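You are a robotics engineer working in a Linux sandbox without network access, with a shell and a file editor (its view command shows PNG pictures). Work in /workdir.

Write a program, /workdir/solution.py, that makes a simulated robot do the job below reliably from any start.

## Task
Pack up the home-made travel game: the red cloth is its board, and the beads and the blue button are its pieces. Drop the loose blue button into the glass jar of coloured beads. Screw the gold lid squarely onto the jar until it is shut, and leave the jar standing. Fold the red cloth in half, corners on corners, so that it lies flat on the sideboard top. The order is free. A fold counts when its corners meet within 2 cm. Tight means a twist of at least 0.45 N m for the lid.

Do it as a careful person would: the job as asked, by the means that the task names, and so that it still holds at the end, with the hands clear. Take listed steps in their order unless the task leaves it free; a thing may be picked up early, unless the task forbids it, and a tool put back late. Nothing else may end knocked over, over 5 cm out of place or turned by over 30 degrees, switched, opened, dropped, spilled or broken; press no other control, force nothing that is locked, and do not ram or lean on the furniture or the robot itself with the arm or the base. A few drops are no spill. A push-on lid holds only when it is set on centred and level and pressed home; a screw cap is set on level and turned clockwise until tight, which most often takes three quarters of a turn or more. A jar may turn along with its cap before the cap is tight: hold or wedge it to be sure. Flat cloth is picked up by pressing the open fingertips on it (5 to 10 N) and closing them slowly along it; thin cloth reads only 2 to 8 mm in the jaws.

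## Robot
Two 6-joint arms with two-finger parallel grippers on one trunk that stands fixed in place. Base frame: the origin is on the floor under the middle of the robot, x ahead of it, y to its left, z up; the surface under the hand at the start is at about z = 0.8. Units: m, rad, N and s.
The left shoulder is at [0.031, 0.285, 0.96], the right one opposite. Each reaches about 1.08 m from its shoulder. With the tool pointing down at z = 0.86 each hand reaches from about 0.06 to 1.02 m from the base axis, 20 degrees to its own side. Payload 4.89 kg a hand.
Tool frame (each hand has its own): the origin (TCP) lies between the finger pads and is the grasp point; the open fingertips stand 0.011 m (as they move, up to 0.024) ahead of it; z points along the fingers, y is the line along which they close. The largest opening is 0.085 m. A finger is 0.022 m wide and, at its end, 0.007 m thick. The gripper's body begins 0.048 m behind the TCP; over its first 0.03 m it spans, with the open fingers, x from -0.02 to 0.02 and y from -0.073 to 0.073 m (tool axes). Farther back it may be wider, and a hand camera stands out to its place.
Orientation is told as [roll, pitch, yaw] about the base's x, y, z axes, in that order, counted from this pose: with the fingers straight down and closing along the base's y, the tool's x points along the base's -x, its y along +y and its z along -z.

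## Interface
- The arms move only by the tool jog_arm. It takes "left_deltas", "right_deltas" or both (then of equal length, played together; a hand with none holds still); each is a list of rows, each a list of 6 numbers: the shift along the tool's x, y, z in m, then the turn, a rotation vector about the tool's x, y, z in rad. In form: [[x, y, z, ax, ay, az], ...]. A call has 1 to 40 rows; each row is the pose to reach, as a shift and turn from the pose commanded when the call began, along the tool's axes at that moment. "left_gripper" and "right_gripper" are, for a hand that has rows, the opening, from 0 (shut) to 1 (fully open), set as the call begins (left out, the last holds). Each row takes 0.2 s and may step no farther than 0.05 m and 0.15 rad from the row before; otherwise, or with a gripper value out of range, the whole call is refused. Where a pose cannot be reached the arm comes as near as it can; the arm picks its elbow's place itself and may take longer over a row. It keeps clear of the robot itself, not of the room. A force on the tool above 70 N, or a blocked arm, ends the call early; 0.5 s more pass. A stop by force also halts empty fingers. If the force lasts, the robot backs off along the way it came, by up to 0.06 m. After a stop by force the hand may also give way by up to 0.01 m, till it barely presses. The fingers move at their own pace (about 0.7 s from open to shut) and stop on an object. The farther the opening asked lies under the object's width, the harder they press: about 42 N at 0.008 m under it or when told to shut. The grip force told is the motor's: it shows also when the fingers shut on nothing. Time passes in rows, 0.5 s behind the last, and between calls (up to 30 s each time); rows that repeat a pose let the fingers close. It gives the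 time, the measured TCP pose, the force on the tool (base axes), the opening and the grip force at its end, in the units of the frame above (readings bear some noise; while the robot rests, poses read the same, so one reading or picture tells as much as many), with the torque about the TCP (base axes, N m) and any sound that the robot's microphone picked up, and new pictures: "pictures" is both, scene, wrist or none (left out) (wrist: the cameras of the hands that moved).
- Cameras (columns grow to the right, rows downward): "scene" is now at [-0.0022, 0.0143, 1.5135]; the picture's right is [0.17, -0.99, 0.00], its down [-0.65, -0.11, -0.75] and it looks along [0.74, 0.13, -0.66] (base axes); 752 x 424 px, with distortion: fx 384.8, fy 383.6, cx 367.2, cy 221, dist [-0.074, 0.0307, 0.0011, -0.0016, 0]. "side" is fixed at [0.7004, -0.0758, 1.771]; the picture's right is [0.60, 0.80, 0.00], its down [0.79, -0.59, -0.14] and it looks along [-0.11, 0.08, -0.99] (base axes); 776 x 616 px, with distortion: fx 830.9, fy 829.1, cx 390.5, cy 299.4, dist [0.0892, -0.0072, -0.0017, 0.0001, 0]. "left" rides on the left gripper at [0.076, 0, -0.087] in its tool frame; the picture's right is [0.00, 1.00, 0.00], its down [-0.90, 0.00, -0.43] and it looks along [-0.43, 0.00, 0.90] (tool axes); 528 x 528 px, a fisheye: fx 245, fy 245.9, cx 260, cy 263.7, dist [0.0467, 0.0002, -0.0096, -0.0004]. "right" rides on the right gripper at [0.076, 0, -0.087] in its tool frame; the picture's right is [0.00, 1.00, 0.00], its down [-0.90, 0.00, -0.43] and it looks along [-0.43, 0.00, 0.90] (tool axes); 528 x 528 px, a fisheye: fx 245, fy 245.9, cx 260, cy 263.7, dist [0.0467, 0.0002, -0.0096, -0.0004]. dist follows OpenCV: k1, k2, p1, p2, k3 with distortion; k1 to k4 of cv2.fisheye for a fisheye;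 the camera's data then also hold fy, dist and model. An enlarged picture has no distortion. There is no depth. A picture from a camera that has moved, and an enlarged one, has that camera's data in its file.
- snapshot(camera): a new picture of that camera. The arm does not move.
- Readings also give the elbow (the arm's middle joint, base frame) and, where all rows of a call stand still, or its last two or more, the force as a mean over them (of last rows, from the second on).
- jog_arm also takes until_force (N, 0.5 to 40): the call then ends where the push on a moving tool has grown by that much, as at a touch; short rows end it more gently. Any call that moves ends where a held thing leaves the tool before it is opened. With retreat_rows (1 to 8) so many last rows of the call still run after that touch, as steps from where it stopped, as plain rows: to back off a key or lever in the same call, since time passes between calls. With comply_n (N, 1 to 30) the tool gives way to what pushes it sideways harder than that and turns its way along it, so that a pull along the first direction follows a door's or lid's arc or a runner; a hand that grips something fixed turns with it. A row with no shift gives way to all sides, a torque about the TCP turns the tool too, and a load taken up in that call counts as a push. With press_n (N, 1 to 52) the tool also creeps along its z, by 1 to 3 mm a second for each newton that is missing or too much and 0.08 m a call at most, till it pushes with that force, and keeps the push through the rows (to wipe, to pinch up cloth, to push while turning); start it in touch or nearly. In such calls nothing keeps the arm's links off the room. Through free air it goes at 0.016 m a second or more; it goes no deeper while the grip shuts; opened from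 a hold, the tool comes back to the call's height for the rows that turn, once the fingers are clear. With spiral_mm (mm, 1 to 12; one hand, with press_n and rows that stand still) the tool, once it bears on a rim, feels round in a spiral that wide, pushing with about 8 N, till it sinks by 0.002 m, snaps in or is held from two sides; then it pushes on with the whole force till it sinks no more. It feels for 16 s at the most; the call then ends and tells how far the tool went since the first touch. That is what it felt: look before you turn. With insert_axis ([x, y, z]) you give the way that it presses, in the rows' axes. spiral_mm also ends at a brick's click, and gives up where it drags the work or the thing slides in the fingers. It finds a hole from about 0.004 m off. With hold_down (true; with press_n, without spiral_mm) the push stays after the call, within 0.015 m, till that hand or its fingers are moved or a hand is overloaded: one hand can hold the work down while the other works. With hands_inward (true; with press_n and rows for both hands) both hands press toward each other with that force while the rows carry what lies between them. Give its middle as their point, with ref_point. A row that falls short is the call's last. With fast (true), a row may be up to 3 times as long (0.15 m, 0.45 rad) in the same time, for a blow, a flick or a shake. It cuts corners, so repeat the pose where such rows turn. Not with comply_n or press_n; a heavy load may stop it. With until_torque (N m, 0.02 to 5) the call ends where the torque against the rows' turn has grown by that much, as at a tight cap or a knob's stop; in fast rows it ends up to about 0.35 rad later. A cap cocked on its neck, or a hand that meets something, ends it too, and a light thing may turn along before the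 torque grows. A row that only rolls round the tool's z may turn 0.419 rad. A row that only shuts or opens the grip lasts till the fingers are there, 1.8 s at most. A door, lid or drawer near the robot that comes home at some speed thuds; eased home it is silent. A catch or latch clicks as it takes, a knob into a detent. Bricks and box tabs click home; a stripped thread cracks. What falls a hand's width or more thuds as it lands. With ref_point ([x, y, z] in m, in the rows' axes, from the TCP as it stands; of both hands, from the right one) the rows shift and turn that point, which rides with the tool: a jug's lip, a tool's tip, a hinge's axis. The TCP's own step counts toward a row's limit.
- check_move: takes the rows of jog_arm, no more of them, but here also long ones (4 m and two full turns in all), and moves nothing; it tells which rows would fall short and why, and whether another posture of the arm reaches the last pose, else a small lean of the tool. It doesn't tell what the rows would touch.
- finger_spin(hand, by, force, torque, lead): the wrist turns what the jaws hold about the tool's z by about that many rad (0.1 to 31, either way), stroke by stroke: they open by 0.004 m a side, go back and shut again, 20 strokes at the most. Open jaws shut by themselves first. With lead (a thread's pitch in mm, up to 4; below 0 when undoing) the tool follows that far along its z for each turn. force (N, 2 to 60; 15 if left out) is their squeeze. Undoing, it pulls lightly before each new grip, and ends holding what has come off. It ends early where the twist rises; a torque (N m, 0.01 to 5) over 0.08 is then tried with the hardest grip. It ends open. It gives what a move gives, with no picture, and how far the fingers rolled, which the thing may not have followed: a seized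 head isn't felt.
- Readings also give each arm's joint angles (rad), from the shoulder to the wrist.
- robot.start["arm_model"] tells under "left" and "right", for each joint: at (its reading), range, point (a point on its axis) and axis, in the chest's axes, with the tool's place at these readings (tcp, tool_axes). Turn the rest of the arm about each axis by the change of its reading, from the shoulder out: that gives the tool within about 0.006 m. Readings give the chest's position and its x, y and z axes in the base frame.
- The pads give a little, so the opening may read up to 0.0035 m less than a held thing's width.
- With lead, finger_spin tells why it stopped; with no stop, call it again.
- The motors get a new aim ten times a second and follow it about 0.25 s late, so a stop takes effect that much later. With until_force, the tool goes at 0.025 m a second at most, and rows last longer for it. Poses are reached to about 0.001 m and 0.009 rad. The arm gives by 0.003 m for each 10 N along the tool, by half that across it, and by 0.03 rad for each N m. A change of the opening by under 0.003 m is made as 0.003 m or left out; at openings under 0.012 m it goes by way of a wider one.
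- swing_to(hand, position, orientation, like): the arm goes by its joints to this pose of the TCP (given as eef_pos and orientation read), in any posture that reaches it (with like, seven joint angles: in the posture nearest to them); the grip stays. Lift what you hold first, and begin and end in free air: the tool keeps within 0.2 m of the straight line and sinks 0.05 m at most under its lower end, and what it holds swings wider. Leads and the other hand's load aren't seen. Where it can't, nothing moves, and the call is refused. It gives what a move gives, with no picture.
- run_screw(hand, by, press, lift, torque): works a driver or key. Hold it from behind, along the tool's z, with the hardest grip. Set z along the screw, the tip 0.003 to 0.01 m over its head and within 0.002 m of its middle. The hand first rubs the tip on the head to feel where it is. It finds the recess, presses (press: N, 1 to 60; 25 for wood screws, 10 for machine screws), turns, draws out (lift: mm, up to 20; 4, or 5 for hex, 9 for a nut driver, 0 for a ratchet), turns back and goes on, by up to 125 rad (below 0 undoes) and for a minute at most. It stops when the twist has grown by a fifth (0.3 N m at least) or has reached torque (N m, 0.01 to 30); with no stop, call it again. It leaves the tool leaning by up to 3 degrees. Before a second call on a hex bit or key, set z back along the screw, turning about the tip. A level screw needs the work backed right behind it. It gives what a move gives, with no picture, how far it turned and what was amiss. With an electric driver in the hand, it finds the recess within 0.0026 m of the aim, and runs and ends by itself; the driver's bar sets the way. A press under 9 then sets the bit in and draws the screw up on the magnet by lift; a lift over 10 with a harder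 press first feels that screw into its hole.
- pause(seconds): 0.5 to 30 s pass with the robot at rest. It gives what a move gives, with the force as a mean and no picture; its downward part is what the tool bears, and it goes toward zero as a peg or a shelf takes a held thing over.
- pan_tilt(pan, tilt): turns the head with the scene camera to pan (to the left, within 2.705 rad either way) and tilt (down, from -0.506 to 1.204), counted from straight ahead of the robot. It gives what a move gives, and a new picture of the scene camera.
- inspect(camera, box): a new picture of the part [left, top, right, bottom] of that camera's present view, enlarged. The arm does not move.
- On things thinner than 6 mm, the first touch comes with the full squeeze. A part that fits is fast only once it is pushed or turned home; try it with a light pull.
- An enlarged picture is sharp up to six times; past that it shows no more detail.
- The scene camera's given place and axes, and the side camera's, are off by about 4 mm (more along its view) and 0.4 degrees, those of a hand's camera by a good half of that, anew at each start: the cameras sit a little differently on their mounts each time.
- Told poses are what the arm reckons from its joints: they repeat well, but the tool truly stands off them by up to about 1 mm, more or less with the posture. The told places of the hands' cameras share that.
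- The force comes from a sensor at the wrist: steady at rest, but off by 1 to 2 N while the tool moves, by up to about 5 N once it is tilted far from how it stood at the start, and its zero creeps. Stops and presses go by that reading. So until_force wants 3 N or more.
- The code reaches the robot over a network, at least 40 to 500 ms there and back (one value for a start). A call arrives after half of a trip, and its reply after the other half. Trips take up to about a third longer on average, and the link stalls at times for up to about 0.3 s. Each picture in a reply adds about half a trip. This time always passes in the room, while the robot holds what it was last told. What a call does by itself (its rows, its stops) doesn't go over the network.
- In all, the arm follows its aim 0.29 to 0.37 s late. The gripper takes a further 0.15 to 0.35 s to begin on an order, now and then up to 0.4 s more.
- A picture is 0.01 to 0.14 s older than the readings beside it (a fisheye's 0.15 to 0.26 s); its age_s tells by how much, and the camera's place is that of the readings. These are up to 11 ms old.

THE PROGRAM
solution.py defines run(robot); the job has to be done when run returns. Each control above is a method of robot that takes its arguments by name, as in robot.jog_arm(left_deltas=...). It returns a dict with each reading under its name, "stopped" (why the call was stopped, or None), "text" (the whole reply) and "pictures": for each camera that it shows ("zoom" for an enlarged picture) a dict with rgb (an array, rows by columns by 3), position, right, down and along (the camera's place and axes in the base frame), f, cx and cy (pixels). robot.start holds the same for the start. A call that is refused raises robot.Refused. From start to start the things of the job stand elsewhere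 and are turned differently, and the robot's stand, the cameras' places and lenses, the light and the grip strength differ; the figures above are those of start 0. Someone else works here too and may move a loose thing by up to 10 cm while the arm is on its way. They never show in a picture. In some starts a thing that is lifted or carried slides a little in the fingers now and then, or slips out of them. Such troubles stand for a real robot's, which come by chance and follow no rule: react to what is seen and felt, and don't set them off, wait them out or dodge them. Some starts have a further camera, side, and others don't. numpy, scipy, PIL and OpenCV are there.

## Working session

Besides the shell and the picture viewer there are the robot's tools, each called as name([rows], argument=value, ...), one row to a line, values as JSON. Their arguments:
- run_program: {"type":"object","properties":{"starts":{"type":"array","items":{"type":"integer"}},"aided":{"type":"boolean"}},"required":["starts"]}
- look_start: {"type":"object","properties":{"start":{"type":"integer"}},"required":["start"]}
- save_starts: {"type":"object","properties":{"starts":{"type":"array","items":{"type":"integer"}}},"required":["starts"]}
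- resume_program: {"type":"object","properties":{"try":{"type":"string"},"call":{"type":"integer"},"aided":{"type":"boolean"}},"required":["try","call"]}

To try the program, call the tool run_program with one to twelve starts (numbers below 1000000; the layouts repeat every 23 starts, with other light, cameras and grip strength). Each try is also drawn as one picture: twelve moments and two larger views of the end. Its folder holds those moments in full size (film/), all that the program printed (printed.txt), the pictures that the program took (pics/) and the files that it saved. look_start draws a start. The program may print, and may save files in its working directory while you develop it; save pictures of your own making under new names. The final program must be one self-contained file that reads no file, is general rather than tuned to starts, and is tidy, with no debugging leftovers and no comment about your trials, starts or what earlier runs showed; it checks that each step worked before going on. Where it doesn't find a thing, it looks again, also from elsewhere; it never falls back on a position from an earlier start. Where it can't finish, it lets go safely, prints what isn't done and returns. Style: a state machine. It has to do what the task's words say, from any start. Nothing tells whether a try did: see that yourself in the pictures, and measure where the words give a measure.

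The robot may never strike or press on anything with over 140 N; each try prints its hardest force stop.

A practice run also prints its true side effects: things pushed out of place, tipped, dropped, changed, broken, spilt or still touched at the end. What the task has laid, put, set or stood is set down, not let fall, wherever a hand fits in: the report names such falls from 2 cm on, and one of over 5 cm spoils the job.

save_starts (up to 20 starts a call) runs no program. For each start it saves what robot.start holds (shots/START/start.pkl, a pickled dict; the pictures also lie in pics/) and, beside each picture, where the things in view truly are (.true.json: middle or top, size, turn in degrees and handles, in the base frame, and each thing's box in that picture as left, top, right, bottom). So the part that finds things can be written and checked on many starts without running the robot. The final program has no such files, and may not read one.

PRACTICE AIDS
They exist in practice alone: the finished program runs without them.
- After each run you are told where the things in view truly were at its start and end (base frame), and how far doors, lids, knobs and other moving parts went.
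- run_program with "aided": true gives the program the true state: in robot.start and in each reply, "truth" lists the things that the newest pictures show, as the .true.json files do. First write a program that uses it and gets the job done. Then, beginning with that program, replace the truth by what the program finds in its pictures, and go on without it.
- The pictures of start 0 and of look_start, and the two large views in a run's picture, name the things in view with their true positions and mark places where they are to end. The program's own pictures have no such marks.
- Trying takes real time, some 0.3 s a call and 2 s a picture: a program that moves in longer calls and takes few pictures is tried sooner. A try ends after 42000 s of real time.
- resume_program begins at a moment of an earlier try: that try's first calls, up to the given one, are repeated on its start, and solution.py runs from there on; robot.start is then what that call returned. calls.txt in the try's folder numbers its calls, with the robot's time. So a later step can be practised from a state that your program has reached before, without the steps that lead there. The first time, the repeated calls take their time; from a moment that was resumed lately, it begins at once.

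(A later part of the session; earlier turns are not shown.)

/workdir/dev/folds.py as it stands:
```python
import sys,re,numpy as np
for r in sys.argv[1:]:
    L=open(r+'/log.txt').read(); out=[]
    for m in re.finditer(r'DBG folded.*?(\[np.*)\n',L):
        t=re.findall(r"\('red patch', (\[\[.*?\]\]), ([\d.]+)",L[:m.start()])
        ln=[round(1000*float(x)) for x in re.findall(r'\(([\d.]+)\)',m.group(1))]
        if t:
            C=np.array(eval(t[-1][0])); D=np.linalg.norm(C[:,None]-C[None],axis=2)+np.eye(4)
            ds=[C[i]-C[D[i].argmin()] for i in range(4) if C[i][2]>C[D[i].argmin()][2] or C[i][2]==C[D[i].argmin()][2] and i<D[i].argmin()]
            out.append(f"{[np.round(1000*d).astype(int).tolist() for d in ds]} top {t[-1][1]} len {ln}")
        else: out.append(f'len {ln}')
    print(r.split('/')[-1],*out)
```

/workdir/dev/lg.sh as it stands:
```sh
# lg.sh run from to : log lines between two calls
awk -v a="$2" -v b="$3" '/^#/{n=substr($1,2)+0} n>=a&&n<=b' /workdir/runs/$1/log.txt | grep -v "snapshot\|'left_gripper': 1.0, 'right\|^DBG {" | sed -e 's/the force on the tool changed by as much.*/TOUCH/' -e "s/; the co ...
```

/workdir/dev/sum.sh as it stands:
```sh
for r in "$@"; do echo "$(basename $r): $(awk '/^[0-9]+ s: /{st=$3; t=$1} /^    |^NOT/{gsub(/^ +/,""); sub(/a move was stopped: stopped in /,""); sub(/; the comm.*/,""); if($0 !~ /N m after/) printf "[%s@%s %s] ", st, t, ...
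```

run_program(starts=[100,101,102,103,104,105,106,107,108,109,110,111], aided=true)

```text
start 100: the program ran to its end; ended at 287 s after 129 calls; force stops 0; side effects: none; picture: runs/027_start100/film.png
truly, at the start (base frame, m): button middle [0.909, -0.126, 0.802], turned 104.0 degrees; bead jar middle [0.805, -0.06, 0.854], turned 49.0 degrees; red patch middle [0.62, -0.07, 0.8], its own corners [[0.489, -0.146, 0.8], [0.739, -0.164, 0.8], [0.751, 0.006, 0.8], [0.501, 0.024, 0.8]], 100% lying open; sideboard top top [0.67, 0.1, 0.8], turned -90.0 degrees; press dial middle [0.461, 0.24, 0.85], turned to 0.0 degrees (shut 0.0, open 270.0); press power key middle [0.468, 0.305, 0.832], slid to -0.0 (shut 0.0, open 0.002); press platen middle [0.637, 0.52, 1.048], turned to 55.0 degrees (shut 0.0, open 55.0); heat press middle [0.622, 0.435, 0.867], turned -90.0 degrees; lid middle [0.82, 0.08, 0.807], turned -90.0 degrees; heat press cord middle [0.808, 0.253, 0.813]
truly, at the end (base frame, m): button middle [0.825, -0.052, 0.832], turned 81.0 degrees; bead jar middle [0.806, -0.06, 0.854], turned 49.0 degrees; red patch middle [0.559, -0.063, 0.803], its own corners [[0.5, -0.144, 0.8], [0.493, -0.14, 0.811], [0.517, 0.025, 0.802], [0.515, 0.026, 0.8]], 47% lying open; sideboard top top [0.67, 0.1, 0.8], turned -90.0 degrees; press dial middle [0.461, 0.24, 0.85], turned to 0.0 degrees (shut 0.0, open 270.0); press power key middle [0.468, 0.305, 0.832], slid to -0.0 (shut 0.0, open 0.002); press platen middle [0.637, 0.52, 1.048], turned to 55.0 degrees (shut 0.0, open 55.0); heart pattern middle [0.535, -0.43, 0.8], its own corners [[0.425, -0.285, 0.8], [0.435, -0.582, 0.8], [0.645, -0.575, 0.8], [0.635, -0.278, 0.8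]], 100% lying open; heat press middle [0.622, 0.435, 0.867], turned -90.0 degrees
truly, parts that move: press dial turns from 0 (shut) to 270 (open) degrees: 0 at the start, 0 to 0 on the way, 0 at the end; press power key slides from 0 (shut) to 2 (open) mm: -0 at the start, -0 to -0 on the way, -0 at the end; press platen turns from 0 (shut) to 55 (open) degrees: 55 at the start, 55 to 55 on the way, 55 at the end; small buttons drawer slides from 0 (shut) to 90 (open) mm: 0 at the start, 0 to 0 on the way, 0 at the end; small stones drawer slides from 0 (shut) to 90 (open) mm: 0 at the start, 0 to 0 on the way, 0 at the end; small thread drawer slides from 0 (shut) to 90 (open) mm: 0 at the start, 0 to 0 on the way, 0 at the end; small spares drawer slides from 0 (shut) to 90 (open) mm: 0 at the start, 0 to 0 on the way, 0 at the end; top sideboard drawer slides from 0 (shut) to 408 (open) mm: 0 at the start, 0 to 0 on the way, 0 at the end
    0.67 N m after 0.70 turns

start 101: the program ran to its end; ended at 307 s after 145 calls; force stops 0; side effects: none; picture: runs/027_start101/film.png
truly, at the start (base frame, m): button middle [0.771, -0.371, 0.802], turned 89.0 degrees; bead jar middle [0.811, 0.031, 0.854], turned 75.0 degrees; red patch middle [0.671, -0.02, 0.8], its own corners [[0.54, -0.096, 0.8], [0.79, -0.114, 0.8], [0.802, 0.056, 0.8], [0.552, 0.073, 0.8]], 100% lying open; sideboard top top [0.72, 0.15, 0.8], turned -90.0 degrees; press dial middle [0.511, 0.29, 0.85], turned to 0.0 degrees (shut 0.0, open 270.0); press power key middle [0.518, 0.355, 0.832], slid to -0.0 (shut 0.0, open 0.002); press platen middle [0.687, 0.57, 1.048], turned to 55.0 degrees (shut 0.0, open 55.0); heat press middle [0.673, 0.485, 0.867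], turned -90.0 degrees; heat press cord middle [0.858, 0.303, 0.813]
truly, at the end (base frame, m): button middle [0.8, 0.03, 0.835], turned 130.0 degrees; bead jar middle [0.813, 0.03, 0.854], turned 74.0 degrees; red patch middle [0.609, -0.014, 0.803], its own corners [[0.551, -0.095, 0.8], [0.545, -0.091, 0.812], [0.563, 0.074, 0.805], [0.565, 0.074, 0.8]], 47% lying open; sideboard top top [0.72, 0.15, 0.8], turned -90.0 degrees; press dial middle [0.511, 0.29, 0.85], turned to 0.0 degrees (shut 0.0, open 270.0); press power key middle [0.518, 0.355, 0.832], slid to -0.0 (shut 0.0, open 0.002); heart pattern middle [0.585, -0.38, 0.8], its own corners [[0.475, -0.235, 0.8], [0.485, -0.532, 0.8], [0.695, -0.525, 0.8], [0.685, -0.228, 0.8]], 100% lying open; heat press middle [0.673, 0.485, 0.867], turned -90.0 degrees
truly, parts that move: press dial turns from 0 (shut) to 270 (open) degrees: 0 at the start, 0 to 0 on the way, 0 at the end; press power key slides from 0 (shut) to 2 (open) mm: -0 at the start, -0 to -0 on the way, -0 at the end; press platen turns from 0 (shut) to 55 (open) degrees: 55 at the start, 55 to 55 on the way, 55 at the end; small buttons drawer slides from 0 (shut) to 90 (open) mm: 0 at the start, 0 to 0 on the way, 0 at the end; small stones drawer slides from 0 (shut) to 90 (open) mm: 0 at the start, 0 to 0 on the way, 0 at the end; small thread drawer slides from 0 (shut) to 90 (open) mm: 0 at the start, 0 to 0 on the way, 0 at the end; small spares drawer slides from 0 (shut) to 90 (open) mm: 0 at the start, 0 to 0 on the way, 0 at the end; top sideboard drawer slides from 0 (shut) to 408 (open) mm: 0 at the start, 0 to 0 on the way, 0 at the end
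    the jar has not been found
    0.68 N m after 0.70 turns

start 102: the program ran to its end; ended at 572 s after 246 calls; force stops 0; side effects: none; picture: runs/027_start102/film.png
truly, at the start (base frame, m): button middle [0.878, -0.215, 0.802], turned 101.0 degrees; bead jar middle [0.91, -0.108, 0.854], turned 160.0 degrees; red patch middle [0.72, -0.07, 0.8], its own corners [[0.589, -0.146, 0.8], [0.839, -0.164, 0.8], [0.851, 0.006, 0.8], [0.601, 0.023, 0.8]], 100% lying open; sideboard top top [0.77, 0.1, 0.8], turned -90.0 degrees; press dial middle [0.561, 0.24, 0.85], turned to 0.0 degrees (shut 0.0, open 270.0); press power key middle [0.568, 0.305, 0.832], slid to -0.0 (shut 0.0, open 0.002)
truly, at the end (base frame, m): button middle [0.893, -0.119, 0.834], turned 165.0 degrees; bead jar middle [0.91, -0.109, 0.854], turned 160.0 degrees; red patch middle [0.66, -0.063, 0.802], its own corners [[0.601, -0.144, 0.8], [0.594, -0.141, 0.808], [0.615, 0.025, 0.808], [0.613, 0.025, 0.8]], 50% lying open; sideboard top top [0.77, 0.1, 0.8], turned -90.0 degrees; press dial middle [0.561, 0.24, 0.85], turned to 0.0 degrees (shut 0.0, open 270.0); press power key middle [0.568, 0.305, 0.832], slid to -0.0 (shut 0.0, open 0.002)
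truly, parts that move: press dial turns from 0 (shut) to 270 (open) degrees: 0 at the start, 0 to 0 on the way, 0 at the end; press power key slides from 0 (shut) to 2 (open) mm: -0 at the start, -0 to -0 on the way, -0 at the end; small buttons drawer slides from 0 (shut) to 90 (open) mm: 0 at the start, 0 to 0 on the way, 0 at the end; small stones drawer slides from 0 (shut) to 90 (open) mm: 0 at the start, 0 to 0 on the way, 0 at the end; small thread drawer slides from 0 (shut) to 90 (open) mm: 0 at the start, 0 to 0 on the way, 0 at the end; small spares drawer slides from 0 (shut) to 90 (open) mm: 0 at the start, 0 to 0 on the way, 0 at the end; top sideboard drawer slides from 0 (shut) to 408 (open) mm: 0 at the start, 0 to 0 on the way, 0 at the end; press platen turns from 0 (shut) to 55 (open) degrees: 55 at the start, 55 to 55 on the way, 55 at the end
    a move was stopped: stopped in row 6 (right hand): the held thing left the tool; the commanded pose is now the measured one
    a move was stopped: stopped in row 13 (right hand): the held thing left the tool; the commanded pose is now the measured one
    the lid has slid in the fingers
    the lid is not to be seen where it was
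    0.66 N m after 0.70 turns

start 103: the program ran to its end; ended at 280 s after 126 calls; force stops 0; side effects: none; picture: runs/027_start103/film.png
truly, at the start (base frame, m): button middle [0.525, -0.204, 0.802], turned -48.0 degrees; bead jar middle [0.781, -0.219, 0.854], turned 68.0 degrees; red patch middle [0.67, -0.02, 0.8], its own corners [[0.539, -0.096, 0.8], [0.789, -0.114, 0.8], [0.801, 0.056, 0.8], [0.551, 0.073, 0.8]], 100% lying open; sideboard top top [0.72, 0.15, 0.8], turned -90.0 degrees; heart pattern middle [0.585, -0.38, 0.8], its own corners [[0.475, -0.235, 0.8], [0.485, -0.532, 0.8], [0.695, -0.525, 0.8], [0.685, -0.228, 0.8]], 100% lying open; press dial middle [0.511, 0.29, 0.85], turned to 0.0 degrees (shut 0.0, open 270.0); press power key middle [0.518, 0.355, 0.832], slid to -0.0 (shut 0.0, open 0.002)
truly, at the end (base frame, m): button middle [0.802, -0.215, 0.833], turned -94.0 degrees; bead jar middle [0.784, -0.219, 0.854], turned 63.0 degrees; red patch middle [0.61, -0.016, 0.803], its own corners [[0.553, -0.098, 0.8], [0.545, -0.095, 0.803], [0.56, 0.071, 0.807], [0.563, 0.072, 0.8]], 49% lying open; sideboard top top [0.72, 0.15, 0.8], turned -90.0 degrees; press dial middle [0.511, 0.29, 0.85], turned to 0.0 degrees (shut 0.0, open 270.0); press power key middle [0.518, 0.355, 0.832], slid to -0.0 (shut 0.0, open 0.002); heart pattern middle [0.585, -0.38, 0.8], its own corners [[0.475, -0.235, 0.8], [0.485, -0.532, 0.8], [0.695, -0.525, 0.8], [0.685, -0.228, 0.8]], 100% lying open
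truly, parts that move: press dial turns from 0 (shut) to 270 (open) degrees: 0 at the start, 0 to 0 on the way, 0 at the end; press power key slides from 0 (shut) to 2 (open) mm: -0 at the start, -0 to -0 on the way, -0 at the end; small buttons drawer slides from 0 (shut) to 90 (open) mm: 0 at the start, 0 to 0 on the way, 0 at the end; small stones drawer slides from 0 (shut) to 90 (open) mm: 0 at the start, 0 to 0 on the way, 0 at the end; small thread drawer slides from 0 (shut) to 90 (open) mm: 0 at the start, 0 to 0 on the way, 0 at the end; small spares drawer slides from 0 (shut) to 90 (open) mm: 0 at the start, 0 to 0 on the way, 0 at the end; top sideboard drawer slides from 0 (shut) to 408 (open) mm: 0 at the start, 0 to 0 on the way, 0 at the end; press platen turns from 0 (shut) to 55 (open) degrees: 55 at the start, 55 to 55 on the way, 55 at the end
    0.70 N m after 0.70 turns

start 104: the program ran to its end; ended at 340 s after 149 calls; force stops 0; side effects: none; picture: runs/027_start104/film.png
truly, at the start (base frame, m): button middle [0.772, -0.323, 0.802], turned -45.0 degrees; bead jar middle [0.821, -0.085, 0.854], turned 170.0 degrees; red patch middle [0.62, -0.07, 0.8], its own corners [[0.489, -0.146, 0.8], [0.739, -0.164, 0.8], [0.751, 0.006, 0.8], [0.501, 0.023, 0.8]], 100% lying open; sideboard top top [0.67, 0.1, 0.8], turned -90.0 degrees; press dial middle [0.461, 0.24, 0.85], turned to 0.0 degrees (shut 0.0, open 270.0); press power key middle [0.468, 0.305, 0.832], slid to -0.0 (shut 0.0, open 0.002); heart pattern middle [0.535, -0.43, 0.8], its own corners [[0.425, -0.285, 0.8], [0.435, -0.582, 0.8], [0.645, -0.575, 0.8], [0.635, -0.278, 0.8]], 100% lying open
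truly, at the end (base frame, m): button middle [0.831, -0.076, 0.832], turned -130.0 degrees; bead jar middle [0.822, -0.085, 0.854], turned 170.0 degrees; red patch middle [0.559, -0.068, 0.803], its own corners [[0.496, -0.144, 0.8], [0.491, -0.14, 0.809], [0.512, 0.019, 0.806], [0.521, 0.024, 0.8]], 47% lying open; sideboard top top [0.67, 0.1, 0.8], turned -90.0 degrees; press dial middle [0.461, 0.24, 0.85], turned to 0.0 degrees (shut 0.0, open 270.0); press power key middle [0.468, 0.305, 0.832], slid to -0.0 (shut 0.0, open 0.002); press platen middle [0.637, 0.52, 1.048], turned to 55.0 degrees (shut 0.0, open 55.0); heat press middle [0.623, 0.435, 0.867], turned -90.0 degrees; heart pattern middle [0.535, -0.43, 0.8], its own corners [[0.425, -0.285, 0.8], [0.435, -0.582, 0.8], [0.645, -0.575, 0.8], [0.635, -0.278, 0.8]], 100% lying open
truly, parts that move: press dial turns from 0 (shut) to 270 (open) degrees: 0 at the start, 0 to 0 on the way, 0 at the end; press power key slides from 0 (shut) to 2 (open) mm: -0 at the start, -0 to -0 on the way, -0 at the end; small buttons drawer slides from 0 (shut) to 90 (open) mm: 0 at the start, 0 to 0 on the way, 0 at the end; small stones drawer slides from 0 (shut) to 90 (open) mm: 0 at the start, 0 to 0 on the way, 0 at the end; small thread drawer slides from 0 (shut) to 90 (open) mm: 0 at the start, 0 to 0 on the way, 0 at the end; small spares drawer slides from 0 (shut) to 90 (open) mm: 0 at the start, 0 to 0 on the way, 0 at the end; press platen turns from 0 (shut) to 55 (open) degrees: 55 at the start, 55 to 55 on the way, 55 at the end; top sideboard drawer slides from 0 (shut) to 408 (open) mm: 0 at the start, 0 to 0 on the way, 0 at the end
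    the button is 10.4 cm from where it was
    0.69 N m after 0.70 turns

start 105: the program ran to its end; ended at 340 s after 149 calls; force stops 0; side effects: none; picture: runs/027_start105/film.png
truly, at the start (base frame, m): button middle [0.747, -0.391, 0.802], turned -134.0 degrees; bead jar middle [0.893, -0.081, 0.854], turned 81.0 degrees; red patch middle [0.67, -0.02, 0.8], its own corners [[0.539, -0.096, 0.8], [0.789, -0.114, 0.8], [0.801, 0.056, 0.8], [0.551, 0.073, 0.8]], 100% lying open; sideboard top top [0.72, 0.15, 0.8], turned -90.0 degrees; press dial middle [0.511, 0.29, 0.85], turned to 0.0 degrees (shut 0.0, open 270.0); press power key middle [0.518, 0.355, 0.832], slid to -0.0 (shut 0.0, open 0.002); heart pattern middle [0.585, -0.38, 0.8], its own corners [[0.475, -0.235, 0.8], [0.485, -0.532, 0.8], [0.695, -0.525, 0.8], [0.685, -0.228, 0.8]], 100% lying open
truly, at the end (base frame, m): button middle [0.88, -0.085, 0.835], turned -143.0 degrees; bead jar middle [0.894, -0.081, 0.854], turned 81.0 degrees; red patch middle [0.61, -0.017, 0.803], its own corners [[0.55, -0.097, 0.8], [0.548, -0.095, 0.809], [0.56, 0.071, 0.81], [0.563, 0.072, 0.8]], 48% lying open; sideboard top top [0.72, 0.15, 0.8], turned -90.0 degrees; press dial middle [0.511, 0.29, 0.85], turned to 0.0 degrees (shut 0.0, open 270.0); press power key middle [0.518, 0.355, 0.832], slid to -0.0 (shut 0.0, open 0.002); heart pattern middle [0.585, -0.38, 0.8], its own corners [[0.475, -0.235, 0.8], [0.485, -0.532, 0.8], [0.695, -0.525, 0.8], [0.685, -0.228, 0.8]], 100% lying open; heat press middle [0.673, 0.485, 0.867], turned -90.0 degrees
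truly, parts that move: press dial turns from 0 (shut) to 270 (open) degrees: 0 at the start, 0 to 0 on the way, 0 at the end; press power key slides from 0 (shut) to 2 (open) mm: -0 at the start, -0 to -0 on the way, -0 at the end; small buttons drawer slides from 0 (shut) to 90 (open) mm: 0 at the start, 0 to 0 on the way, 0 at the end; small stones drawer slides from 0 (shut) to 90 (open) mm: 0 at the start, 0 to 0 on the way, 0 at the end; small thread drawer slides from 0 (shut) to 90 (open) mm: 0 at the start, 0 to 0 on the way, 0 at the end; small spares drawer slides from 0 (shut) to 90 (open) mm: 0 at the start, 0 to 0 on the way, 0 at the end; top sideboard drawer slides from 0 (shut) to 408 (open) mm: 0 at the start, 0 to 0 on the way, 0 at the end; press platen turns from 0 (shut) to 55 (open) degrees: 55 at the start, 55 to 55 on the way, 55 at the end
    a move was stopped: stopped in row 12 (right hand): the held thing left the tool; the commanded pose is now the measured one
    0.70 N m after 0.69 turns

start 106: the program ran to its end; ended at 384 s after 170 calls; force stops 0; side effects: none; picture: runs/027_start106/film.png
truly, at the start (base frame, m): button middle [0.723, -0.279, 0.802], turned 99.0 degrees; bead jar middle [0.843, 0.03, 0.854], turned 121.0 degrees; red patch middle [0.67, 0.03, 0.8], its own corners [[0.539, -0.046, 0.8], [0.789, -0.064, 0.8], [0.801, 0.106, 0.8], [0.551, 0.123, 0.8]], 100% lying open; sideboard top top [0.72, 0.2, 0.8], turned -90.0 degrees; press dial middle [0.511, 0.34, 0.85], turned to 0.0 degrees (shut 0.0, open 270.0); press power key middle [0.518, 0.405, 0.832], slid to -0.0 (shut 0.0, open 0.002); heart pattern middle [0.585, -0.33, 0.8], its own corners [[0.475, -0.185, 0.8], [0.485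, -0.482, 0.8], [0.695, -0.475, 0.8], [0.685, -0.178, 0.8]], 100% lying open; press platen middle [0.687, 0.62, 1.048], turned to 55.0 degrees (shut 0.0, open 55.0); thread spool middle [0.87, -0.391, 0.892], turned -90.0 degrees; small buttons drawer middle [0.901, -0.309, 0.885], slid to 0.0 (shut 0.0, open 0.09); heat press middle [0.673, 0.535, 0.867], turned -90.0 degrees; small thread drawer middle [0.901, -0.411, 0.885], slid to 0.0 (shut 0.0, open 0.09); trimmings box middle [0.905, -0.36, 0.864], turned -90.0 degrees
truly, at the end (base frame, m): button middle [0.829, 0.044, 0.832], turned 87.0 degrees; bead jar middle [0.844, 0.03, 0.854], turned 125.0 degrees; red patch middle [0.606, 0.034, 0.803], its own corners [[0.55, -0.048, 0.8], [0.543, -0.045, 0.807], [0.557, 0.121, 0.808], [0.561, 0.122, 0.8]], 47% lying open; sideboard top top [0.72, 0.2, 0.8], turned -90.0 degrees; press dial middle [0.511, 0.34, 0.85], turned to 0.0 degrees (shut 0.0, open 270.0); press power key middle [0.518, 0.405, 0.832], slid to -0.0 (shut 0.0, open 0.002); heart pattern middle [0.585, -0.33, 0.8], its own corners [[0.475, -0.185, 0.8], [0.485, -0.482, 0.8], [0.695, -0.475, 0.8], [0.685, -0.178, 0.8]], 100% lying open
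truly, parts that move: press dial turns from 0 (shut) to 270 (open) degrees: 0 at the start, 0 to 0 on the way, 0 at the end; press power key slides from 0 (shut) to 2 (open) mm: -0 at the start, -0 to -0 on the way, -0 at the end; press platen turns from 0 (shut) to 55 (open) degrees: 55 at the start, 55 to 55 on the way, 55 at the end; small buttons drawer slides from 0 (shut) to 90 (open) mm: 0 at the start, 0 to 0 on the way, 0 at the end; small thread drawer slides from 0 (shut) to 90 (open) mm: 0 at the start, 0 to 0 on the way, 0 at the end; small stones drawer slides from 0 (shut) to 90 (open) mm: 0 at the start, 0 to 0 on the way, 0 at the end; small spares drawer slides from 0 (shut) to 90 (open) mm: 0 at the start, 0 to 0 on the way, 0 at the end; top sideboard drawer slides from 0 (shut) to 408 (open) mm: 0 at the start, 0 to 0 on the way, 0 at the end
    0.68 N m after 0.70 turns
    a move was stopped: stopped in row 8 (left hand): the held thing left the tool; the commanded pose is now the measured one
    a move was stopped: stopped in row 6 (left hand): the held thing left the tool; the commanded pose is now the measured one

start 107: the program ran to its end; ended at 448 s after 211 calls; force stops 0; side effects: none; picture: runs/027_start107/film.png
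truly, at the start (base frame, m): button middle [0.796, -0.355, 0.802], turned 4.0 degrees; bead jar middle [0.839, 0.018, 0.854], turned 32.0 degrees; red patch middle [0.67, -0.02, 0.8], its own corners [[0.539, -0.096, 0.8], [0.789, -0.114, 0.8], [0.801, 0.056, 0.8], [0.551, 0.073, 0.8]], 100% lying open; sideboard top top [0.72, 0.15, 0.8], turned -90.0 degrees; press dial middle [0.511, 0.29, 0.85], turned to 0.0 degrees (shut 0.0, open 270.0); press power key middle [0.518, 0.355, 0.832], slid to -0.0 (shut 0.0, open 0.002); heart pattern middle [0.585, -0.38, 0.8], its own corners [[0.475, -0.235, 0.8], [0.485, -0.532, 0.8], [0.695, -0.525, 0.8], [0.685, -0.228, 0.8]], 100% lying open; press platen middle [0.687, 0.57, 1.048], turned to 55.0 degrees (shut 0.0, open 55.0); heat press middle [0.673, 0.485, 0.867], turned -90.0 degrees
truly, at the end (base frame, m): button middle [0.818, -0.428, 0.802], turned 3.0 degrees; bead jar middle [0.841, 0.018, 0.854], turned 32.0 degrees; red patch middle [0.609, -0.015, 0.803], its own corners [[0.552, -0.097, 0.8], [0.546, -0.093, 0.813], [0.561, 0.073, 0.807], [0.564, 0.073, 0.8]], 48% lying open; sideboard top top [0.72, 0.15, 0.8], turned -90.0 degrees; press dial middle [0.511, 0.29, 0.85], turned to 0.0 degrees (shut 0.0, open 270.0); press power key middle [0.518, 0.355, 0.832], slid to -0.0 (shut 0.0, open 0.002); heart pattern middle [0.585, -0.38, 0.8], its own corners [[0.475, -0.235, 0.8], [0.485, -0.532, 0.8], [0.695, -0.525, 0.8], [0.685, -0.228, 0.8]], 100% lying open
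truly, parts that move: press dial turns from 0 (shut) to 270 (open) degrees: 0 at the start, 0 to 0 on the way, 0 at the end; press power key slides from 0 (shut) to 2 (open) mm: -0 at the start, -0 to -0 on the way, -0 at the end; press platen turns from 0 (shut) to 55 (open) degrees: 55 at the start, 55 to 55 on the way, 55 at the end; small buttons drawer slides from 0 (shut) to 90 (open) mm: 0 at the start, 0 to 0 on the way, 0 at the end; small stones drawer slides from 0 (shut) to 90 (open) mm: 0 at the start, 0 to 0 on the way, 0 at the end; small thread drawer slides from 0 (shut) to 90 (open) mm: 0 at the start, 0 to 0 on the way, 0 at the end; small spares drawer slides from 0 (shut) to 90 (open) mm: 0 at the start, 0 to 0 on the way, 0 at the end; top sideboard drawer slides from 0 (shut) to 408 (open) mm: 0 at the start, 0 to 0 on the way, 0 at the end
    a move was stopped: stopped in row 5 (left hand): the held thing left the tool; the commanded pose is now the measured one
    the button is 10.5 cm from where it was
    the button lies where the hands can't get at it
    the button lies where the hands can't get at it
    the button lies where the hands can't get at it
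    the button lies where the hands can't get at it
    the button lies where the hands can't get at it
    0.70 N m after 0.70 turns
NOT done: the button is in the jar

start 108: the program ran to its end; ended at 282 s after 124 calls; force stops 0; side effects: none; picture: runs/027_start108/film.png
truly, at the start (base frame, m): button middle [0.747, -0.439, 0.802], turned -28.0 degrees; bead jar middle [0.812, 0.015, 0.854], turned -168.0 degrees; red patch middle [0.67, -0.02, 0.8], its own corners [[0.54, -0.096, 0.8], [0.789, -0.114, 0.8], [0.801, 0.056, 0.8], [0.551, 0.073, 0.8]], 100% lying open; sideboard top top [0.72, 0.15, 0.8], turned -90.0 degrees; press dial middle [0.511, 0.29, 0.85], turned to 0.0 degrees (shut 0.0, open 270.0); press power key middle [0.518, 0.355, 0.832], slid to -0.0 (shut 0.0, open 0.002); heart pattern middle [0.585, -0.38, 0.8], its own corners [[0.475, -0.235, 0.8], [0.485, -0.532, 0.8], [0.695, -0.525, 0.8], [0.685, -0.228, 0.8]], 100% lying open; press platen middle [0.687, 0.57, 1.048], turned to 55.0 degrees (shut 0.0, open 55.0)
truly, at the end (base frame, m): button middle [0.819, 0.015, 0.836], turned -3.0 degrees; bead jar middle [0.813, 0.014, 0.854], turned -169.0 degrees; red patch middle [0.61, -0.016, 0.803], its own corners [[0.551, -0.097, 0.8], [0.543, -0.094, 0.803], [0.559, 0.072, 0.807], [0.564, 0.073, 0.8]], 50% lying open; sideboard top top [0.72, 0.15, 0.8], turned -90.0 degrees; press dial middle [0.511, 0.29, 0.85], turned to 0.0 degrees (shut 0.0, open 270.0); press power key middle [0.518, 0.355, 0.832], slid to -0.0 (shut 0.0, open 0.002); heart pattern middle [0.585, -0.38, 0.8], its own corners [[0.475, -0.235, 0.8], [0.485, -0.532, 0.8], [0.695, -0.525, 0.8], [0.685, -0.228, 0.8]],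 100% lying open; heat press middle [0.673, 0.485, 0.867], turned -90.0 degrees
truly, parts that move: press dial turns from 0 (shut) to 270 (open) degrees: 0 at the start, 0 to 0 on the way, 0 at the end; press power key slides from 0 (shut) to 2 (open) mm: -0 at the start, -0 to -0 on the way, -0 at the end; press platen turns from 0 (shut) to 55 (open) degrees: 55 at the start, 55 to 55 on the way, 55 at the end; small buttons drawer slides from 0 (shut) to 90 (open) mm: 0 at the start, 0 to 0 on the way, 0 at the end; small stones drawer slides from 0 (shut) to 90 (open) mm: 0 at the start, 0 to 0 on the way, 0 at the end; small thread drawer slides from 0 (shut) to 90 (open) mm: 0 at the start, 0 to 0 on the way, 0 at the end; small spares drawer slides from 0 (shut) to 90 (open) mm: 0 at the start, 0 to 0 on the way, 0 at the end; top sideboard drawer slides from 0 (shut) to 408 (open) mm: 0 at the start, 0 to 0 on the way, 0 at the end
    0.67 N m after 0.70 turns

start 109: the program ran to its end; ended at 447 s after 209 calls; force stops 0; side effects: none; picture: runs/027_start109/film.png
truly, at the start (base frame, m): button middle [0.868, -0.268, 0.802], turned 147.0 degrees; bead jar middle [0.805, -0.052, 0.854], turned -174.0 degrees; red patch middle [0.62, -0.02, 0.8], its own corners [[0.489, -0.096, 0.8], [0.739, -0.114, 0.8], [0.751, 0.056, 0.8], [0.501, 0.073, 0.8]], 100% lying open; sideboard top top [0.67, 0.15, 0.8], turned -90.0 degrees; press dial middle [0.461, 0.29, 0.85], turned to 0.0 degrees (shut 0.0, open 270.0); heart pattern middle [0.535, -0.38, 0.8], its own corners [[0.425, -0.235, 0.8], [0.435, -0.532, 0.8], [0.645, -0.525, 0.8], [0.635, -0.228, 0.8]], 100% lying open; press power key middle [0.468, 0.355, 0.832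], slid to -0.0 (shut 0.0, open 0.002)
truly, at the end (base frame, m): button middle [0.819, -0.052, 0.835], turned 76.0 degrees; bead jar middle [0.807, -0.052, 0.854], turned -175.0 degrees; red patch middle [0.55, -0.014, 0.803], its own corners [[0.498, -0.098, 0.8], [0.499, -0.094, 0.816], [0.507, 0.071, 0.813], [0.504, 0.072, 0.8]], 46% lying open; sideboard top top [0.67, 0.15, 0.8], turned -90.0 degrees; press dial middle [0.461, 0.29, 0.85], turned to 0.0 degrees (shut 0.0, open 270.0); press power key middle [0.468, 0.355, 0.832], slid to -0.0 (shut 0.0, open 0.002); heart pattern middle [0.535, -0.38, 0.8], its own corners [[0.425, -0.235, 0.8], [0.435, -0.532, 0.8], [0.645, -0.525, 0.8], [0.635, -0.228, 0.8]], 100% lying open; heat press middle [0.623, 0.485, 0.867], turned -90.0 degrees; press platen middle [0.637, 0.57, 1.048], turned to 55.0 degrees (shut 0.0, open 55.0)
truly, parts that move: press dial turns from 0 (shut) to 270 (open) degrees: 0 at the start, 0 to 0 on the way, 0 at the end; press power key slides from 0 (shut) to 2 (open) mm: -0 at the start, -0 to -0 on the way, -0 at the end; small buttons drawer slides from 0 (shut) to 90 (open) mm: 0 at the start, 0 to 0 on the way, 0 at the end; small stones drawer slides from 0 (shut) to 90 (open) mm: 0 at the start, 0 to 0 on the way, 0 at the end; small thread drawer slides from 0 (shut) to 90 (open) mm: 0 at the start, 0 to 0 on the way, 0 at the end; small spares drawer slides from 0 (shut) to 90 (open) mm: 0 at the start, 0 to 0 on the way, 0 at the end; top sideboard drawer slides from 0 (shut) to 408 (open) mm: 0 at the start, 0 to 0 on the way, 0 at the end; press platen turns from 0 (shut) to 55 (open) degrees: 55 at the start, 55 to 55 on the way, 55 at the end
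    the lid has slid in the fingers
    the lid has slid in the fingers
    0.69 N m after 0.69 turns

start 110: the program ran to its end; ended at 285 s after 127 calls; force stops 0; side effects: none; picture: runs/027_start110/film.png
truly, at the start (base frame, m): button middle [0.74, -0.27, 0.802], turned 52.0 degrees; bead jar middle [0.729, 0.161, 0.854], turned -77.0 degrees; red patch middle [0.62, -0.02, 0.8], its own corners [[0.489, -0.096, 0.8], [0.739, -0.114, 0.8], [0.751, 0.056, 0.8], [0.501, 0.073, 0.8]], 100% lying open; sideboard top top [0.67, 0.15, 0.8], turned -90.0 degrees; press platen middle [0.637, 0.57, 1.048], turned to 55.0 degrees (shut 0.0, open 55.0); press dial middle [0.461, 0.29, 0.85], turned to 0.0 degrees (shut 0.0, open 270.0); press power key middle [0.468, 0.355, 0.832], slid to -0.0 (shut 0.0, open 0.002); heat press middle [0.623, 0.485, 0.867], turned -90.0 degrees; heat press cord middle [0.808, 0.303, 0.813]; heat press plug middle [0.938, 0.28, 0.9], turned -90.0 degrees; lid middle [0.82, 0.13, 0.807], turned -90.0 degrees
truly, at the end (base frame, m): button middle [0.75, 0.168, 0.837], turned 95.0 degrees; bead jar middle [0.73, 0.161, 0.854], turned -85.0 degrees; red patch middle [0.556, -0.013, 0.803], its own corners [[0.5, -0.094, 0.8], [0.493, -0.09, 0.814], [0.512, 0.074, 0.807], [0.513, 0.075, 0.8]], 48% lying open; sideboard top top [0.67, 0.15, 0.8], turned -90.0 degrees; press dial middle [0.461, 0.29, 0.85], turned to 0.0 degrees (shut 0.0, open 270.0); press power key middle [0.468, 0.355, 0.832], slid to -0.0 (shut 0.0, open 0.002); heart pattern middle [0.535, -0.38, 0.8], its own corners [[0.425, -0.235, 0.8], [0.435, -0.532, 0.8], [0.645, -0.525, 0.8], [0.635, -0.228, 0.8]], 100% lying open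; heat press middle [0.623, 0.485, 0.867], turned -90.0 degrees; press platen middle [0.637, 0.57, 1.048], turned to 55.0 degrees (shut 0.0, open 55.0)
truly, parts that move: press platen turns from 0 (shut) to 55 (open) degrees: 55 at the start, 55 to 55 on the way, 55 at the end; press dial turns from 0 (shut) to 270 (open) degrees: 0 at the start, 0 to 0 on the way, 0 at the end; press power key slides from 0 (shut) to 2 (open) mm: -0 at the start, -0 to -0 on the way, -0 at the end; small buttons drawer slides from 0 (shut) to 90 (open) mm: 0 at the start, 0 to 0 on the way, 0 at the end; small stones drawer slides from 0 (shut) to 90 (open) mm: 0 at the start, 0 to 0 on the way, 0 at the end; small thread drawer slides from 0 (shut) to 90 (open) mm: 0 at the start, 0 to 0 on the way, 0 at the end; small spares drawer slides from 0 (shut) to 90 (open) mm: 0 at the start, 0 to 0 on the way, 0 at the end; top sideboard drawer slides from 0 (shut) to 408 (open) mm: 0 at the start, 0 to 0 on the way, 0 at the end
    0.68 N m after 0.70 turns

start 111: the program ran to its end; ended at 243 s after 121 calls; force stops 0; side effects: none; picture: runs/027_start111/film.png
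truly, at the start (base frame, m): button middle [0.511, -0.188, 0.802], turned -71.0 degrees; bead jar middle [0.786, -0.033, 0.854], turned -2.0 degrees; red patch middle [0.62, -0.02, 0.8], its own corners [[0.489, -0.096, 0.8], [0.739, -0.114, 0.8], [0.751, 0.056, 0.8], [0.501, 0.073, 0.8]], 100% lying open; sideboard top top [0.67, 0.15, 0.8], turned -90.0 degrees; press dial middle [0.461, 0.29, 0.85], turned to 0.0 degrees (shut 0.0, open 270.0); heart pattern middle [0.535, -0.38, 0.8], its own corners [[0.425, -0.235, 0.8], [0.435, -0.532, 0.8], [0.645, -0.525, 0.8], [0.635, -0.228, 0.8]], 100% lying open; press platen middle [0.637, 0.57, 1.048], turned to 55.0 degrees (shut 0.0, open 55.0); press power key middle [0.468, 0.355, 0.832], slid to -0.0 (shut 0.0, open 0.002); small buttons drawer middle [0.851, -0.359, 0.885], slid to 0.0 (shut 0.0, open 0.09); pen pot middle [0.86, -0.18, 0.849], turned -90.0 degrees; pot lid middle [0.824, -0.347, 0.83], turned -90.0 degrees; heat press middle [0.623, 0.485, 0.867], turned -90.0 degrees; thread spool middle [0.82, -0.441, 0.892], turned -90.0 degrees
truly, at the end (base frame, m): button middle [0.777, -0.027, 0.836], turned -113.0 degrees; bead jar middle [0.787, -0.033, 0.854], turned 0.0 degrees; red patch middle [0.559, -0.017, 0.803], its own corners [[0.5, -0.097, 0.8], [0.495, -0.095, 0.809], [0.51, 0.07, 0.809], [0.513, 0.072, 0.8]], 48% lying open; sideboard top top [0.67, 0.15, 0.8], turned -90.0 degrees; press dial middle [0.461, 0.29, 0.85], turned to 0.0 degrees (shut 0.0, open 270.0); press power key middle [0.468, 0.355, 0.832], slid to -0.0 (shut 0.0, open 0.002); heart pattern middle [0.535, -0.38, 0.8], its own corners [[0.425, -0.235, 0.8], [0.435, -0.532, 0.8], [0.645, -0.525, 0.8], [0.635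, -0.228, 0.8]], 100% lying open; heat press middle [0.623, 0.485, 0.867], turned -90.0 degrees; press platen middle [0.637, 0.57, 1.048], turned to 55.0 degrees (shut 0.0, open 55.0)
truly, parts that move: press dial turns from 0 (shut) to 270 (open) degrees: 0 at the start, 0 to 0 on the way, 0 at the end; press platen turns from 0 (shut) to 55 (open) degrees: 55 at the start, 55 to 55 on the way, 55 at the end; press power key slides from 0 (shut) to 2 (open) mm: -0 at the start, -0 to -0 on the way, -0 at the end; small buttons drawer slides from 0 (shut) to 90 (open) mm: 0 at the start, 0 to 0 on the way, 0 at the end; small stones drawer slides from 0 (shut) to 90 (open) mm: 0 at the start, 0 to 0 on the way, 0 at the end; small thread drawer slides from 0 (shut) to 90 (open) mm: 0 at the start, 0 to 0 on the way, 0 at the end; small spares drawer slides from 0 (shut) to 90 (open) mm: 0 at the start, 0 to 0 on the way, 0 at the end; top sideboard drawer slides from 0 (shut) to 408 (open) mm: 0 at the start, 0 to 0 on the way, 0 at the end
    0.66 N m after 0.70 turns
```

```bash
cd /workdir; python3 dev/folds.py runs/027_*; sh dev/sum.sh runs/027_*; grep -n "s: \|^    " runs/027_start107/log.txt | head -30; grep -o "('button', [^)]*)" runs/027_start107/log.txt | uniq -c; grep "^DBG {" runs/027_start107/log.txt | head -4 | cut -c1-330
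```

```text
027_start100 [[-7, 4, 11], [2, -1, 2]] top 0.815 len [113, 119]
027_start101 [[-6, 4, 12], [-2, 0, 5]] top 0.815 len [112, 118]
027_start102 [[-7, 3, 8], [2, 0, 8]] top 0.814 len [114, 121]
027_start103 [[-8, 3, 3], [-3, -1, 7]] top 0.814 len [118, 119]
027_start104 [[-5, 4, 9], [-9, -5, 6]] top 0.813 len [117, 115]
027_start105 [[-2, 2, 9], [-3, -1, 10]] top 0.816 len [120, 118]
027_start106 [[-7, 3, 7], [-4, -1, 8]] top 0.815 len [116, 117]
027_start107 [[-6, 4, 13], [-3, 0, 7]] top 0.816 len [115, 118]
027_start108 [[-8, 3, 3], [-5, -1, 7]] top 0.814 len [120, 122]
027_start109 [[1, 4, 16], [3, -1, 13]] top 0.817 len [112, 107]
027_start110 [[-7, 4, 14], [-1, -1, 7]] top 0.815 len [112, 119]
027_start111 [[-5, 2, 9], [-3, -2, 9]] top 0.815 len [117, 118]
027_start100: 
027_start101: [bring_jar@16 the jar has not been found] 
027_start102: [bring_jar@17 row 6 (right hand): the held thing left the tool] [bring_jar@60 row 13 (right hand): the held thing left the tool] [seat_lid@244 the lid has slid in the fingers] [pick_lid@336 the lid is not to be seen where it was] 
027_start103: 
027_start104: [draw_button_out@48 the button is 10.4 cm from where it was] 
027_start105: [drop_button@63 row 12 (right hand): the held thing left the tool] 
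027_start106: [return_jar@258 row 8 (left hand): the held thing left the tool] [return_jar@302 row 6 (left hand): the held thing left the tool] 
027_start107: [bring_jar@16 row 5 (left hand): the held thing left the tool] [draw_button_out@88 the button is 10.5 cm from where it was] [draw_button_out@132 the button lies where the hands can't get at it] [draw_button_out@152 the button lies where the hands can't get at it] [draw_button_out@173 the button lies where the hands can't get at it] [draw_button_out@193 the button lies where the hands can't get at it] [draw_button_out@213 the button lies where the hands can't get at it] [finish@440 NOT done: the button is in the jar] 
027_start108: 
027_start109: [seat_lid@127 the lid has slid in the fingers] [seat_lid@218 the lid has slid in the fingers] 
027_start110: 
027_start111: 
1:0 s: find_board
2:0 s: survey
27:16 s: choose
29:16 s: bring_jar
40:    a move was stopped: stopped in row 5 (left hand): the held thing left the tool; the commanded pose is now the measured one
41:37 s: recover
44:40 s: survey
69:58 s: choose
71:58 s: bring_jar
87:88 s: choose
89:88 s: pick_button
90:88 s: draw_button_out
101:    the button is 10.5 cm from where it was
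102:114 s: recover
103:114 s: survey
128:132 s: choose
130:132 s: pick_button
131:132 s: draw_button_out
132:    the button lies where the hands can't get at it
133:132 s: recover
134:132 s: survey
159:152 s: choose
161:152 s: pick_button
162:152 s: draw_button_out
163:    the button lies where the hands can't get at it
164:152 s: recover
165:152 s: survey
190:173 s: choose
192:173 s: pick_button
193:173 s: draw_button_out
     22 ('button', [0.796, -0.355, 0.802], 0)
     65 ('button', [0.818, -0.428, 0.802], 0)
DBG {'jar': array([0.8396, 0.0174]), 'lid': array([0.8705, 0.1293]), 'button': array([ 0.796 , -0.3547])} {'box': array([ 0.905, -0.409]), 'press': array([0.61 , 0.336]), 'wall': array([1.5075, 0.    ])} {'left': array([ 0.0003, -0.0017, -0.0034,  0.0016,  0.0035,  0.003 ]), 'right': array([ 0.0029,  0.0028,  0.004 , -0.0023,  0
DBG {'jar': array([0.8417, 0.018 ]), 'lid': array([0.8703, 0.1292]), 'button': array([ 0.7957, -0.3548]), 'pen pot': array([ 0.9087, -0.1805])} {'box': array([ 0.905, -0.409]), 'press': array([0.61 , 0.336]), 'wall': array([1.5075, 0.    ])} {'left': array([ 0.0003, -0.0017, -0.0034,  0.0016,  0.0035,  0.003 ]), 'right': array([
DBG {'lid': array([0.87  , 0.1298]), 'button': array([ 0.7964, -0.3536]), 'pen pot': array([ 0.9087, -0.1805]), 'jar': array([0.6424, 0.1508])} {'box': array([ 0.905, -0.409]), 'press': array([0.61 , 0.336]), 'wall': array([1.5075, 0.    ])} {'left': array([ 0.0003, -0.0017, -0.0034,  0.0016,  0.0035,  0.003 ]), 'right': array([
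DBG {'jar': array([0.6424, 0.1504]), 'lid': array([0.8702, 0.1292]), 'button': array([ 0.8183, -0.4278]), 'pen pot': array([ 0.9092, -0.18  ])} {'box': array([ 0.905, -0.409]), 'press': array([0.61 , 0.336]), 'wall': array([1.5075, 0.    ])} {'left': array([ 0.0003, -0.0017, -0.0034,  0.0016,  0.0035,  0.003 ]), 'right': array([
```

```bash
cd /workdir; cat dev/pic.py dev/views.py dev/mont.py; sh dev/lg.sh 027_start107 42 52; ls runs/027_start107/pics | head -70 | tr '\n' ' '
```

```text
"""pic.py run call... -> paths of the pictures taken by snapshot calls"""
import sys,glob,re
def paths(run):
    fs=sorted(f for f in glob.glob(run+'/pics/*.png') if not f.split('/')[-1].startswith('000_'))
    fs.sort(key=lambda f:int(f.split('/')[-1].split('_')[0]))
    ns=[int(l.split()[0][1:]) for l in open(run+'/log.txt') if re.match(r'#\d+ (snapshot|pan_tilt|inspect)',l)]
    return dict(zip(ns,fs[-len(ns):]))
if __name__=='__main__':
    p=paths(sys.argv[1]); print(*[p[int(n)] for n in sys.argv[2:]])
import re,json,glob,pickle,cv2,numpy as np
from sol import *
from pic import paths
def getview(run,n,mount=True):
    run='/workdir/runs/'+run; f=paths(run)[n]; cam=json.load(open(f[:-4]+'.json')); cam['rgb']=cv2.imread(f)[...,::-1].copy()
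    hand='left' if 'left' in f else 'right'; L=open(run+'/log.txt').read().split('\n'); truth=None
    for i,l in enumerate(L):
        m=re.match(r'#(\d+) [\d.]+ '+hand[0]+r' n.* p(\[.*?\]) o(\[.*?\]) F.* w([\d.]+) ',l)
        if m and int(m.group(1))<n: p,o,w=np.array(eval(m.group(2))),eval(m.group(3)),float(m.group(4))
        if l.startswith(f'#{n} snapshot') and L[i+1].startswith('  TRUE'): truth={t[0]:t[1:] for t in eval('['+L[i+1][7:].replace(') (','),(')+']')}
    v=View(cam,Rotation.from_euler('xyz',o).as_matrix()@FINGERS_DOWN,w)
    st=[int(re.search(r'state(\d+)',x).group(1)) for x in glob.glob(run+'/state*.pkl')]; st=[s for s in st if s<n]
    v.state=pickle.load(open(f'{run}/state{max(st)}.pkl','rb')) if st else None
    if st and mount: v.remount(v.state['mounts'][hand])
    v.tcp=p; v.truth=truth; v.hand=hand
    return v
def calls_before(run,tag):
    out=[];last=None
    for l in open('/workdir/runs/'+run+'/log.txt'):
        m=re.match(r'#(\d+) snapshot',l)
        if m: last=int(m.group(1))
        if l.startswith(tag): out.append(last)
    return out
import sys, cv2, numpy as np
out=sys.argv[1]; cols=int(sys.argv[2]); h=int(sys.argv[3]); fs=sys.argv[4:]
ims=[]
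for f in fs:
    i=cv2.imread(f); i=cv2.resize(i,(int(i.shape[1]*h/i.shape[0]),h),interpolation=cv2.INTER_AREA if h<i.shape[0] else cv2.INTER_CUBIC)
    cv2.putText(i,'/'.join(f.split('/')[-2:])[-34:],(3,14),0,0.45,(0,255,255),1); ims.append(i)
rows=[np.hstack(ims[i:i+cols]) for i in range(0,len(ims),cols)]
W=max(r.shape[1] for r in rows)
cv2.imwrite(out,np.vstack([np.pad(r,((0,0),(0,W-r.shape[1]),(0,0))) for r in rows]))
#42 81.2 l n18  p[0.6403,0.1519,0.9396] o[-0.005,-0.206,-0.281] F[0.3,-0.1,-2.7] T0.0 w0.0531 g27.7 
#43 83.9 l n19 until_force: 4 p[0.6404,0.1516,0.9226] o[-0.005,-0.206,-0.281] F[0.2,0.2,-2.7] T0.01 w0.0531 g27.4 STOP stopped in row 10 (left hand): TOUCH
#44 85.6 l n1 g: 1.0 p[0.6405,0.1516,0.9227] o[-0.005,-0.206,-0.281] F[0.4,0.2,0.3] T0.0 w0.0851 g0.1 
#45 87.6 l n5  p[0.6286,0.1559,0.9815] o[-0.005,-0.206,-0.281] F[0.3,0.4,-0.5] T-0.02 w0.0851 g0.0 
  TRUE (button,[0.796,-0.355,0.802],0) (bead jar,[0.642,0.151,0.854],0)  (lid,[0.87,0.13,0.807],0)
88 s: choose
88 s: pick_button
88 s: draw_button_out
#47 91.9 l n12  p[0.3296,0.2788,1.1005] o[0.002,0.0,0.002] F[1.0,-0.3,-0.1] T0.0 w0.0851 g0.1 
#48 98.1 r n21 g: 0.0 p[0.7048,-0.36,0.8896] o[0.829,-0.4,-1.227] F[-5.8,-1.6,1.7] T0.17 w0.0 g22.7 
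  TRUE (button,[0.796,-0.355,0.802],0) (bead jar,[0.642,0.151,0.854],0) 
#50 103.3 r n10 until_force: 6 p[0.7824,-0.3612,0.8329] o[0.829,-0.4,-1.227] F[-6.4,-1.3,1.6] T0.14 w0.0 g22.9 
#51 105.5 r n5 until_force: 3 p[0.7825,-0.3612,0.8223] o[0.829,-0.4,-1.227] F[-5.1,-1.5,3.1] T0.17 w0.0 g22.9 STOP stopped in row 5 (right hand): TOUCH
#52 108.7 r n11  p[0.7306,-0.361,0.8413] o[0.829,-0.4,-1.227] F[-5.8,-1.4,1.5] T0.14 w0.0 g22.2 
000_left.json 000_left.png 000_right.json 000_right.png 000_scene.json 000_scene.png 000_side.json 000_side.png 002_left.json 002_left.png 003_right.json 003_right.png 006_left.json 006_left.png 007_right.json 007_right.png 009_left.json 009_left.png 010_right.json 010_right.png 013_left.json 013_left.png 014_right.json 014_right.png 018_left.json 018_left.png 021_left.json 021_left.png 030_left.json 030_left.png 031_right.json 031_right.png 034_left.json 034_left.png 035_right.json 035_right.png 037_left.json 037_left.png 038_right.json 038_right.png 041_left.json 041_left.png 042_right.json 042_right.png 046_left.json 046_left.png 049_left.json 049_left.png 058_left.json 058_left.png 063_right.json 063_right.png 070_right.json 070_right.png 072_left.json 072_left.png 073_right.json 073_right.png 076_left.json 076_left.png 077_right.json 077_right.png 079_left.json 079_left.png 080_right.json 080_right.png 083_left.json 083_left.png 084_right.json 084_right.png 
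```

```bash
cd /workdir; sh dev/lg.sh 027_start107 53 62 | cut -c1-160; grep -n snapshot runs/027_start107/log.txt | sed -n 22,34p; for s in 109 110 103; do grep -B6 "DBG folded" runs/027_start$s/log.txt | grep snapshot; done
```

```text
#53 113.6 r n20  p[0.7438,-0.3537,1.0001] o[0.0,-0.3,-0.108] F[-2.2,0.1,0.6] T0.0 w0.0 g23.0 
  TRUE (button,[0.818,-0.428,0.802],0) (bead jar,[0.642,0.151,0.854],0) 
    the button is 10.5 cm from where it was
114 s: recover
114 s: survey
  TRUE (button,[0.818,-0.428,0.802],0) (bead jar,[0.642,0.151,0.854],0)  (lid,[0.87,0.13,0.807],0)
93:#49 snapshot {'camera': 'right'}
99:#54 snapshot {'camera': 'right'}
106:#56 snapshot {'camera': 'left'}
108:#57 snapshot {'camera': 'right'}
112:#59 snapshot {'camera': 'left'}
114:#60 snapshot {'camera': 'right'}
118:#62 snapshot {'camera': 'left'}
120:#63 snapshot {'camera': 'right'}
124:#65 snapshot {'camera': 'left'}
126:#66 snapshot {'camera': 'right'}
137:#68 snapshot {'camera': 'left'}
139:#69 snapshot {'camera': 'right'}
143:#71 snapshot {'camera': 'left'}
#193 snapshot {'camera': 'left'}
#194 snapshot {'camera': 'right'}
#111 snapshot {'camera': 'left'}
#112 snapshot {'camera': 'right'}
#110 snapshot {'camera': 'left'}
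#111 snapshot {'camera': 'right'}
```

```bash
cd /workdir; python3 dev/mont.py /tmp/m.png 3 528 $(python3 dev/pic.py runs/027_start107 49 54 63) $(python3 dev/pic.py runs/027_start109 193 194) $(python3 dev/pic.py runs/027_start110 112)
```

```text
(no output)
```

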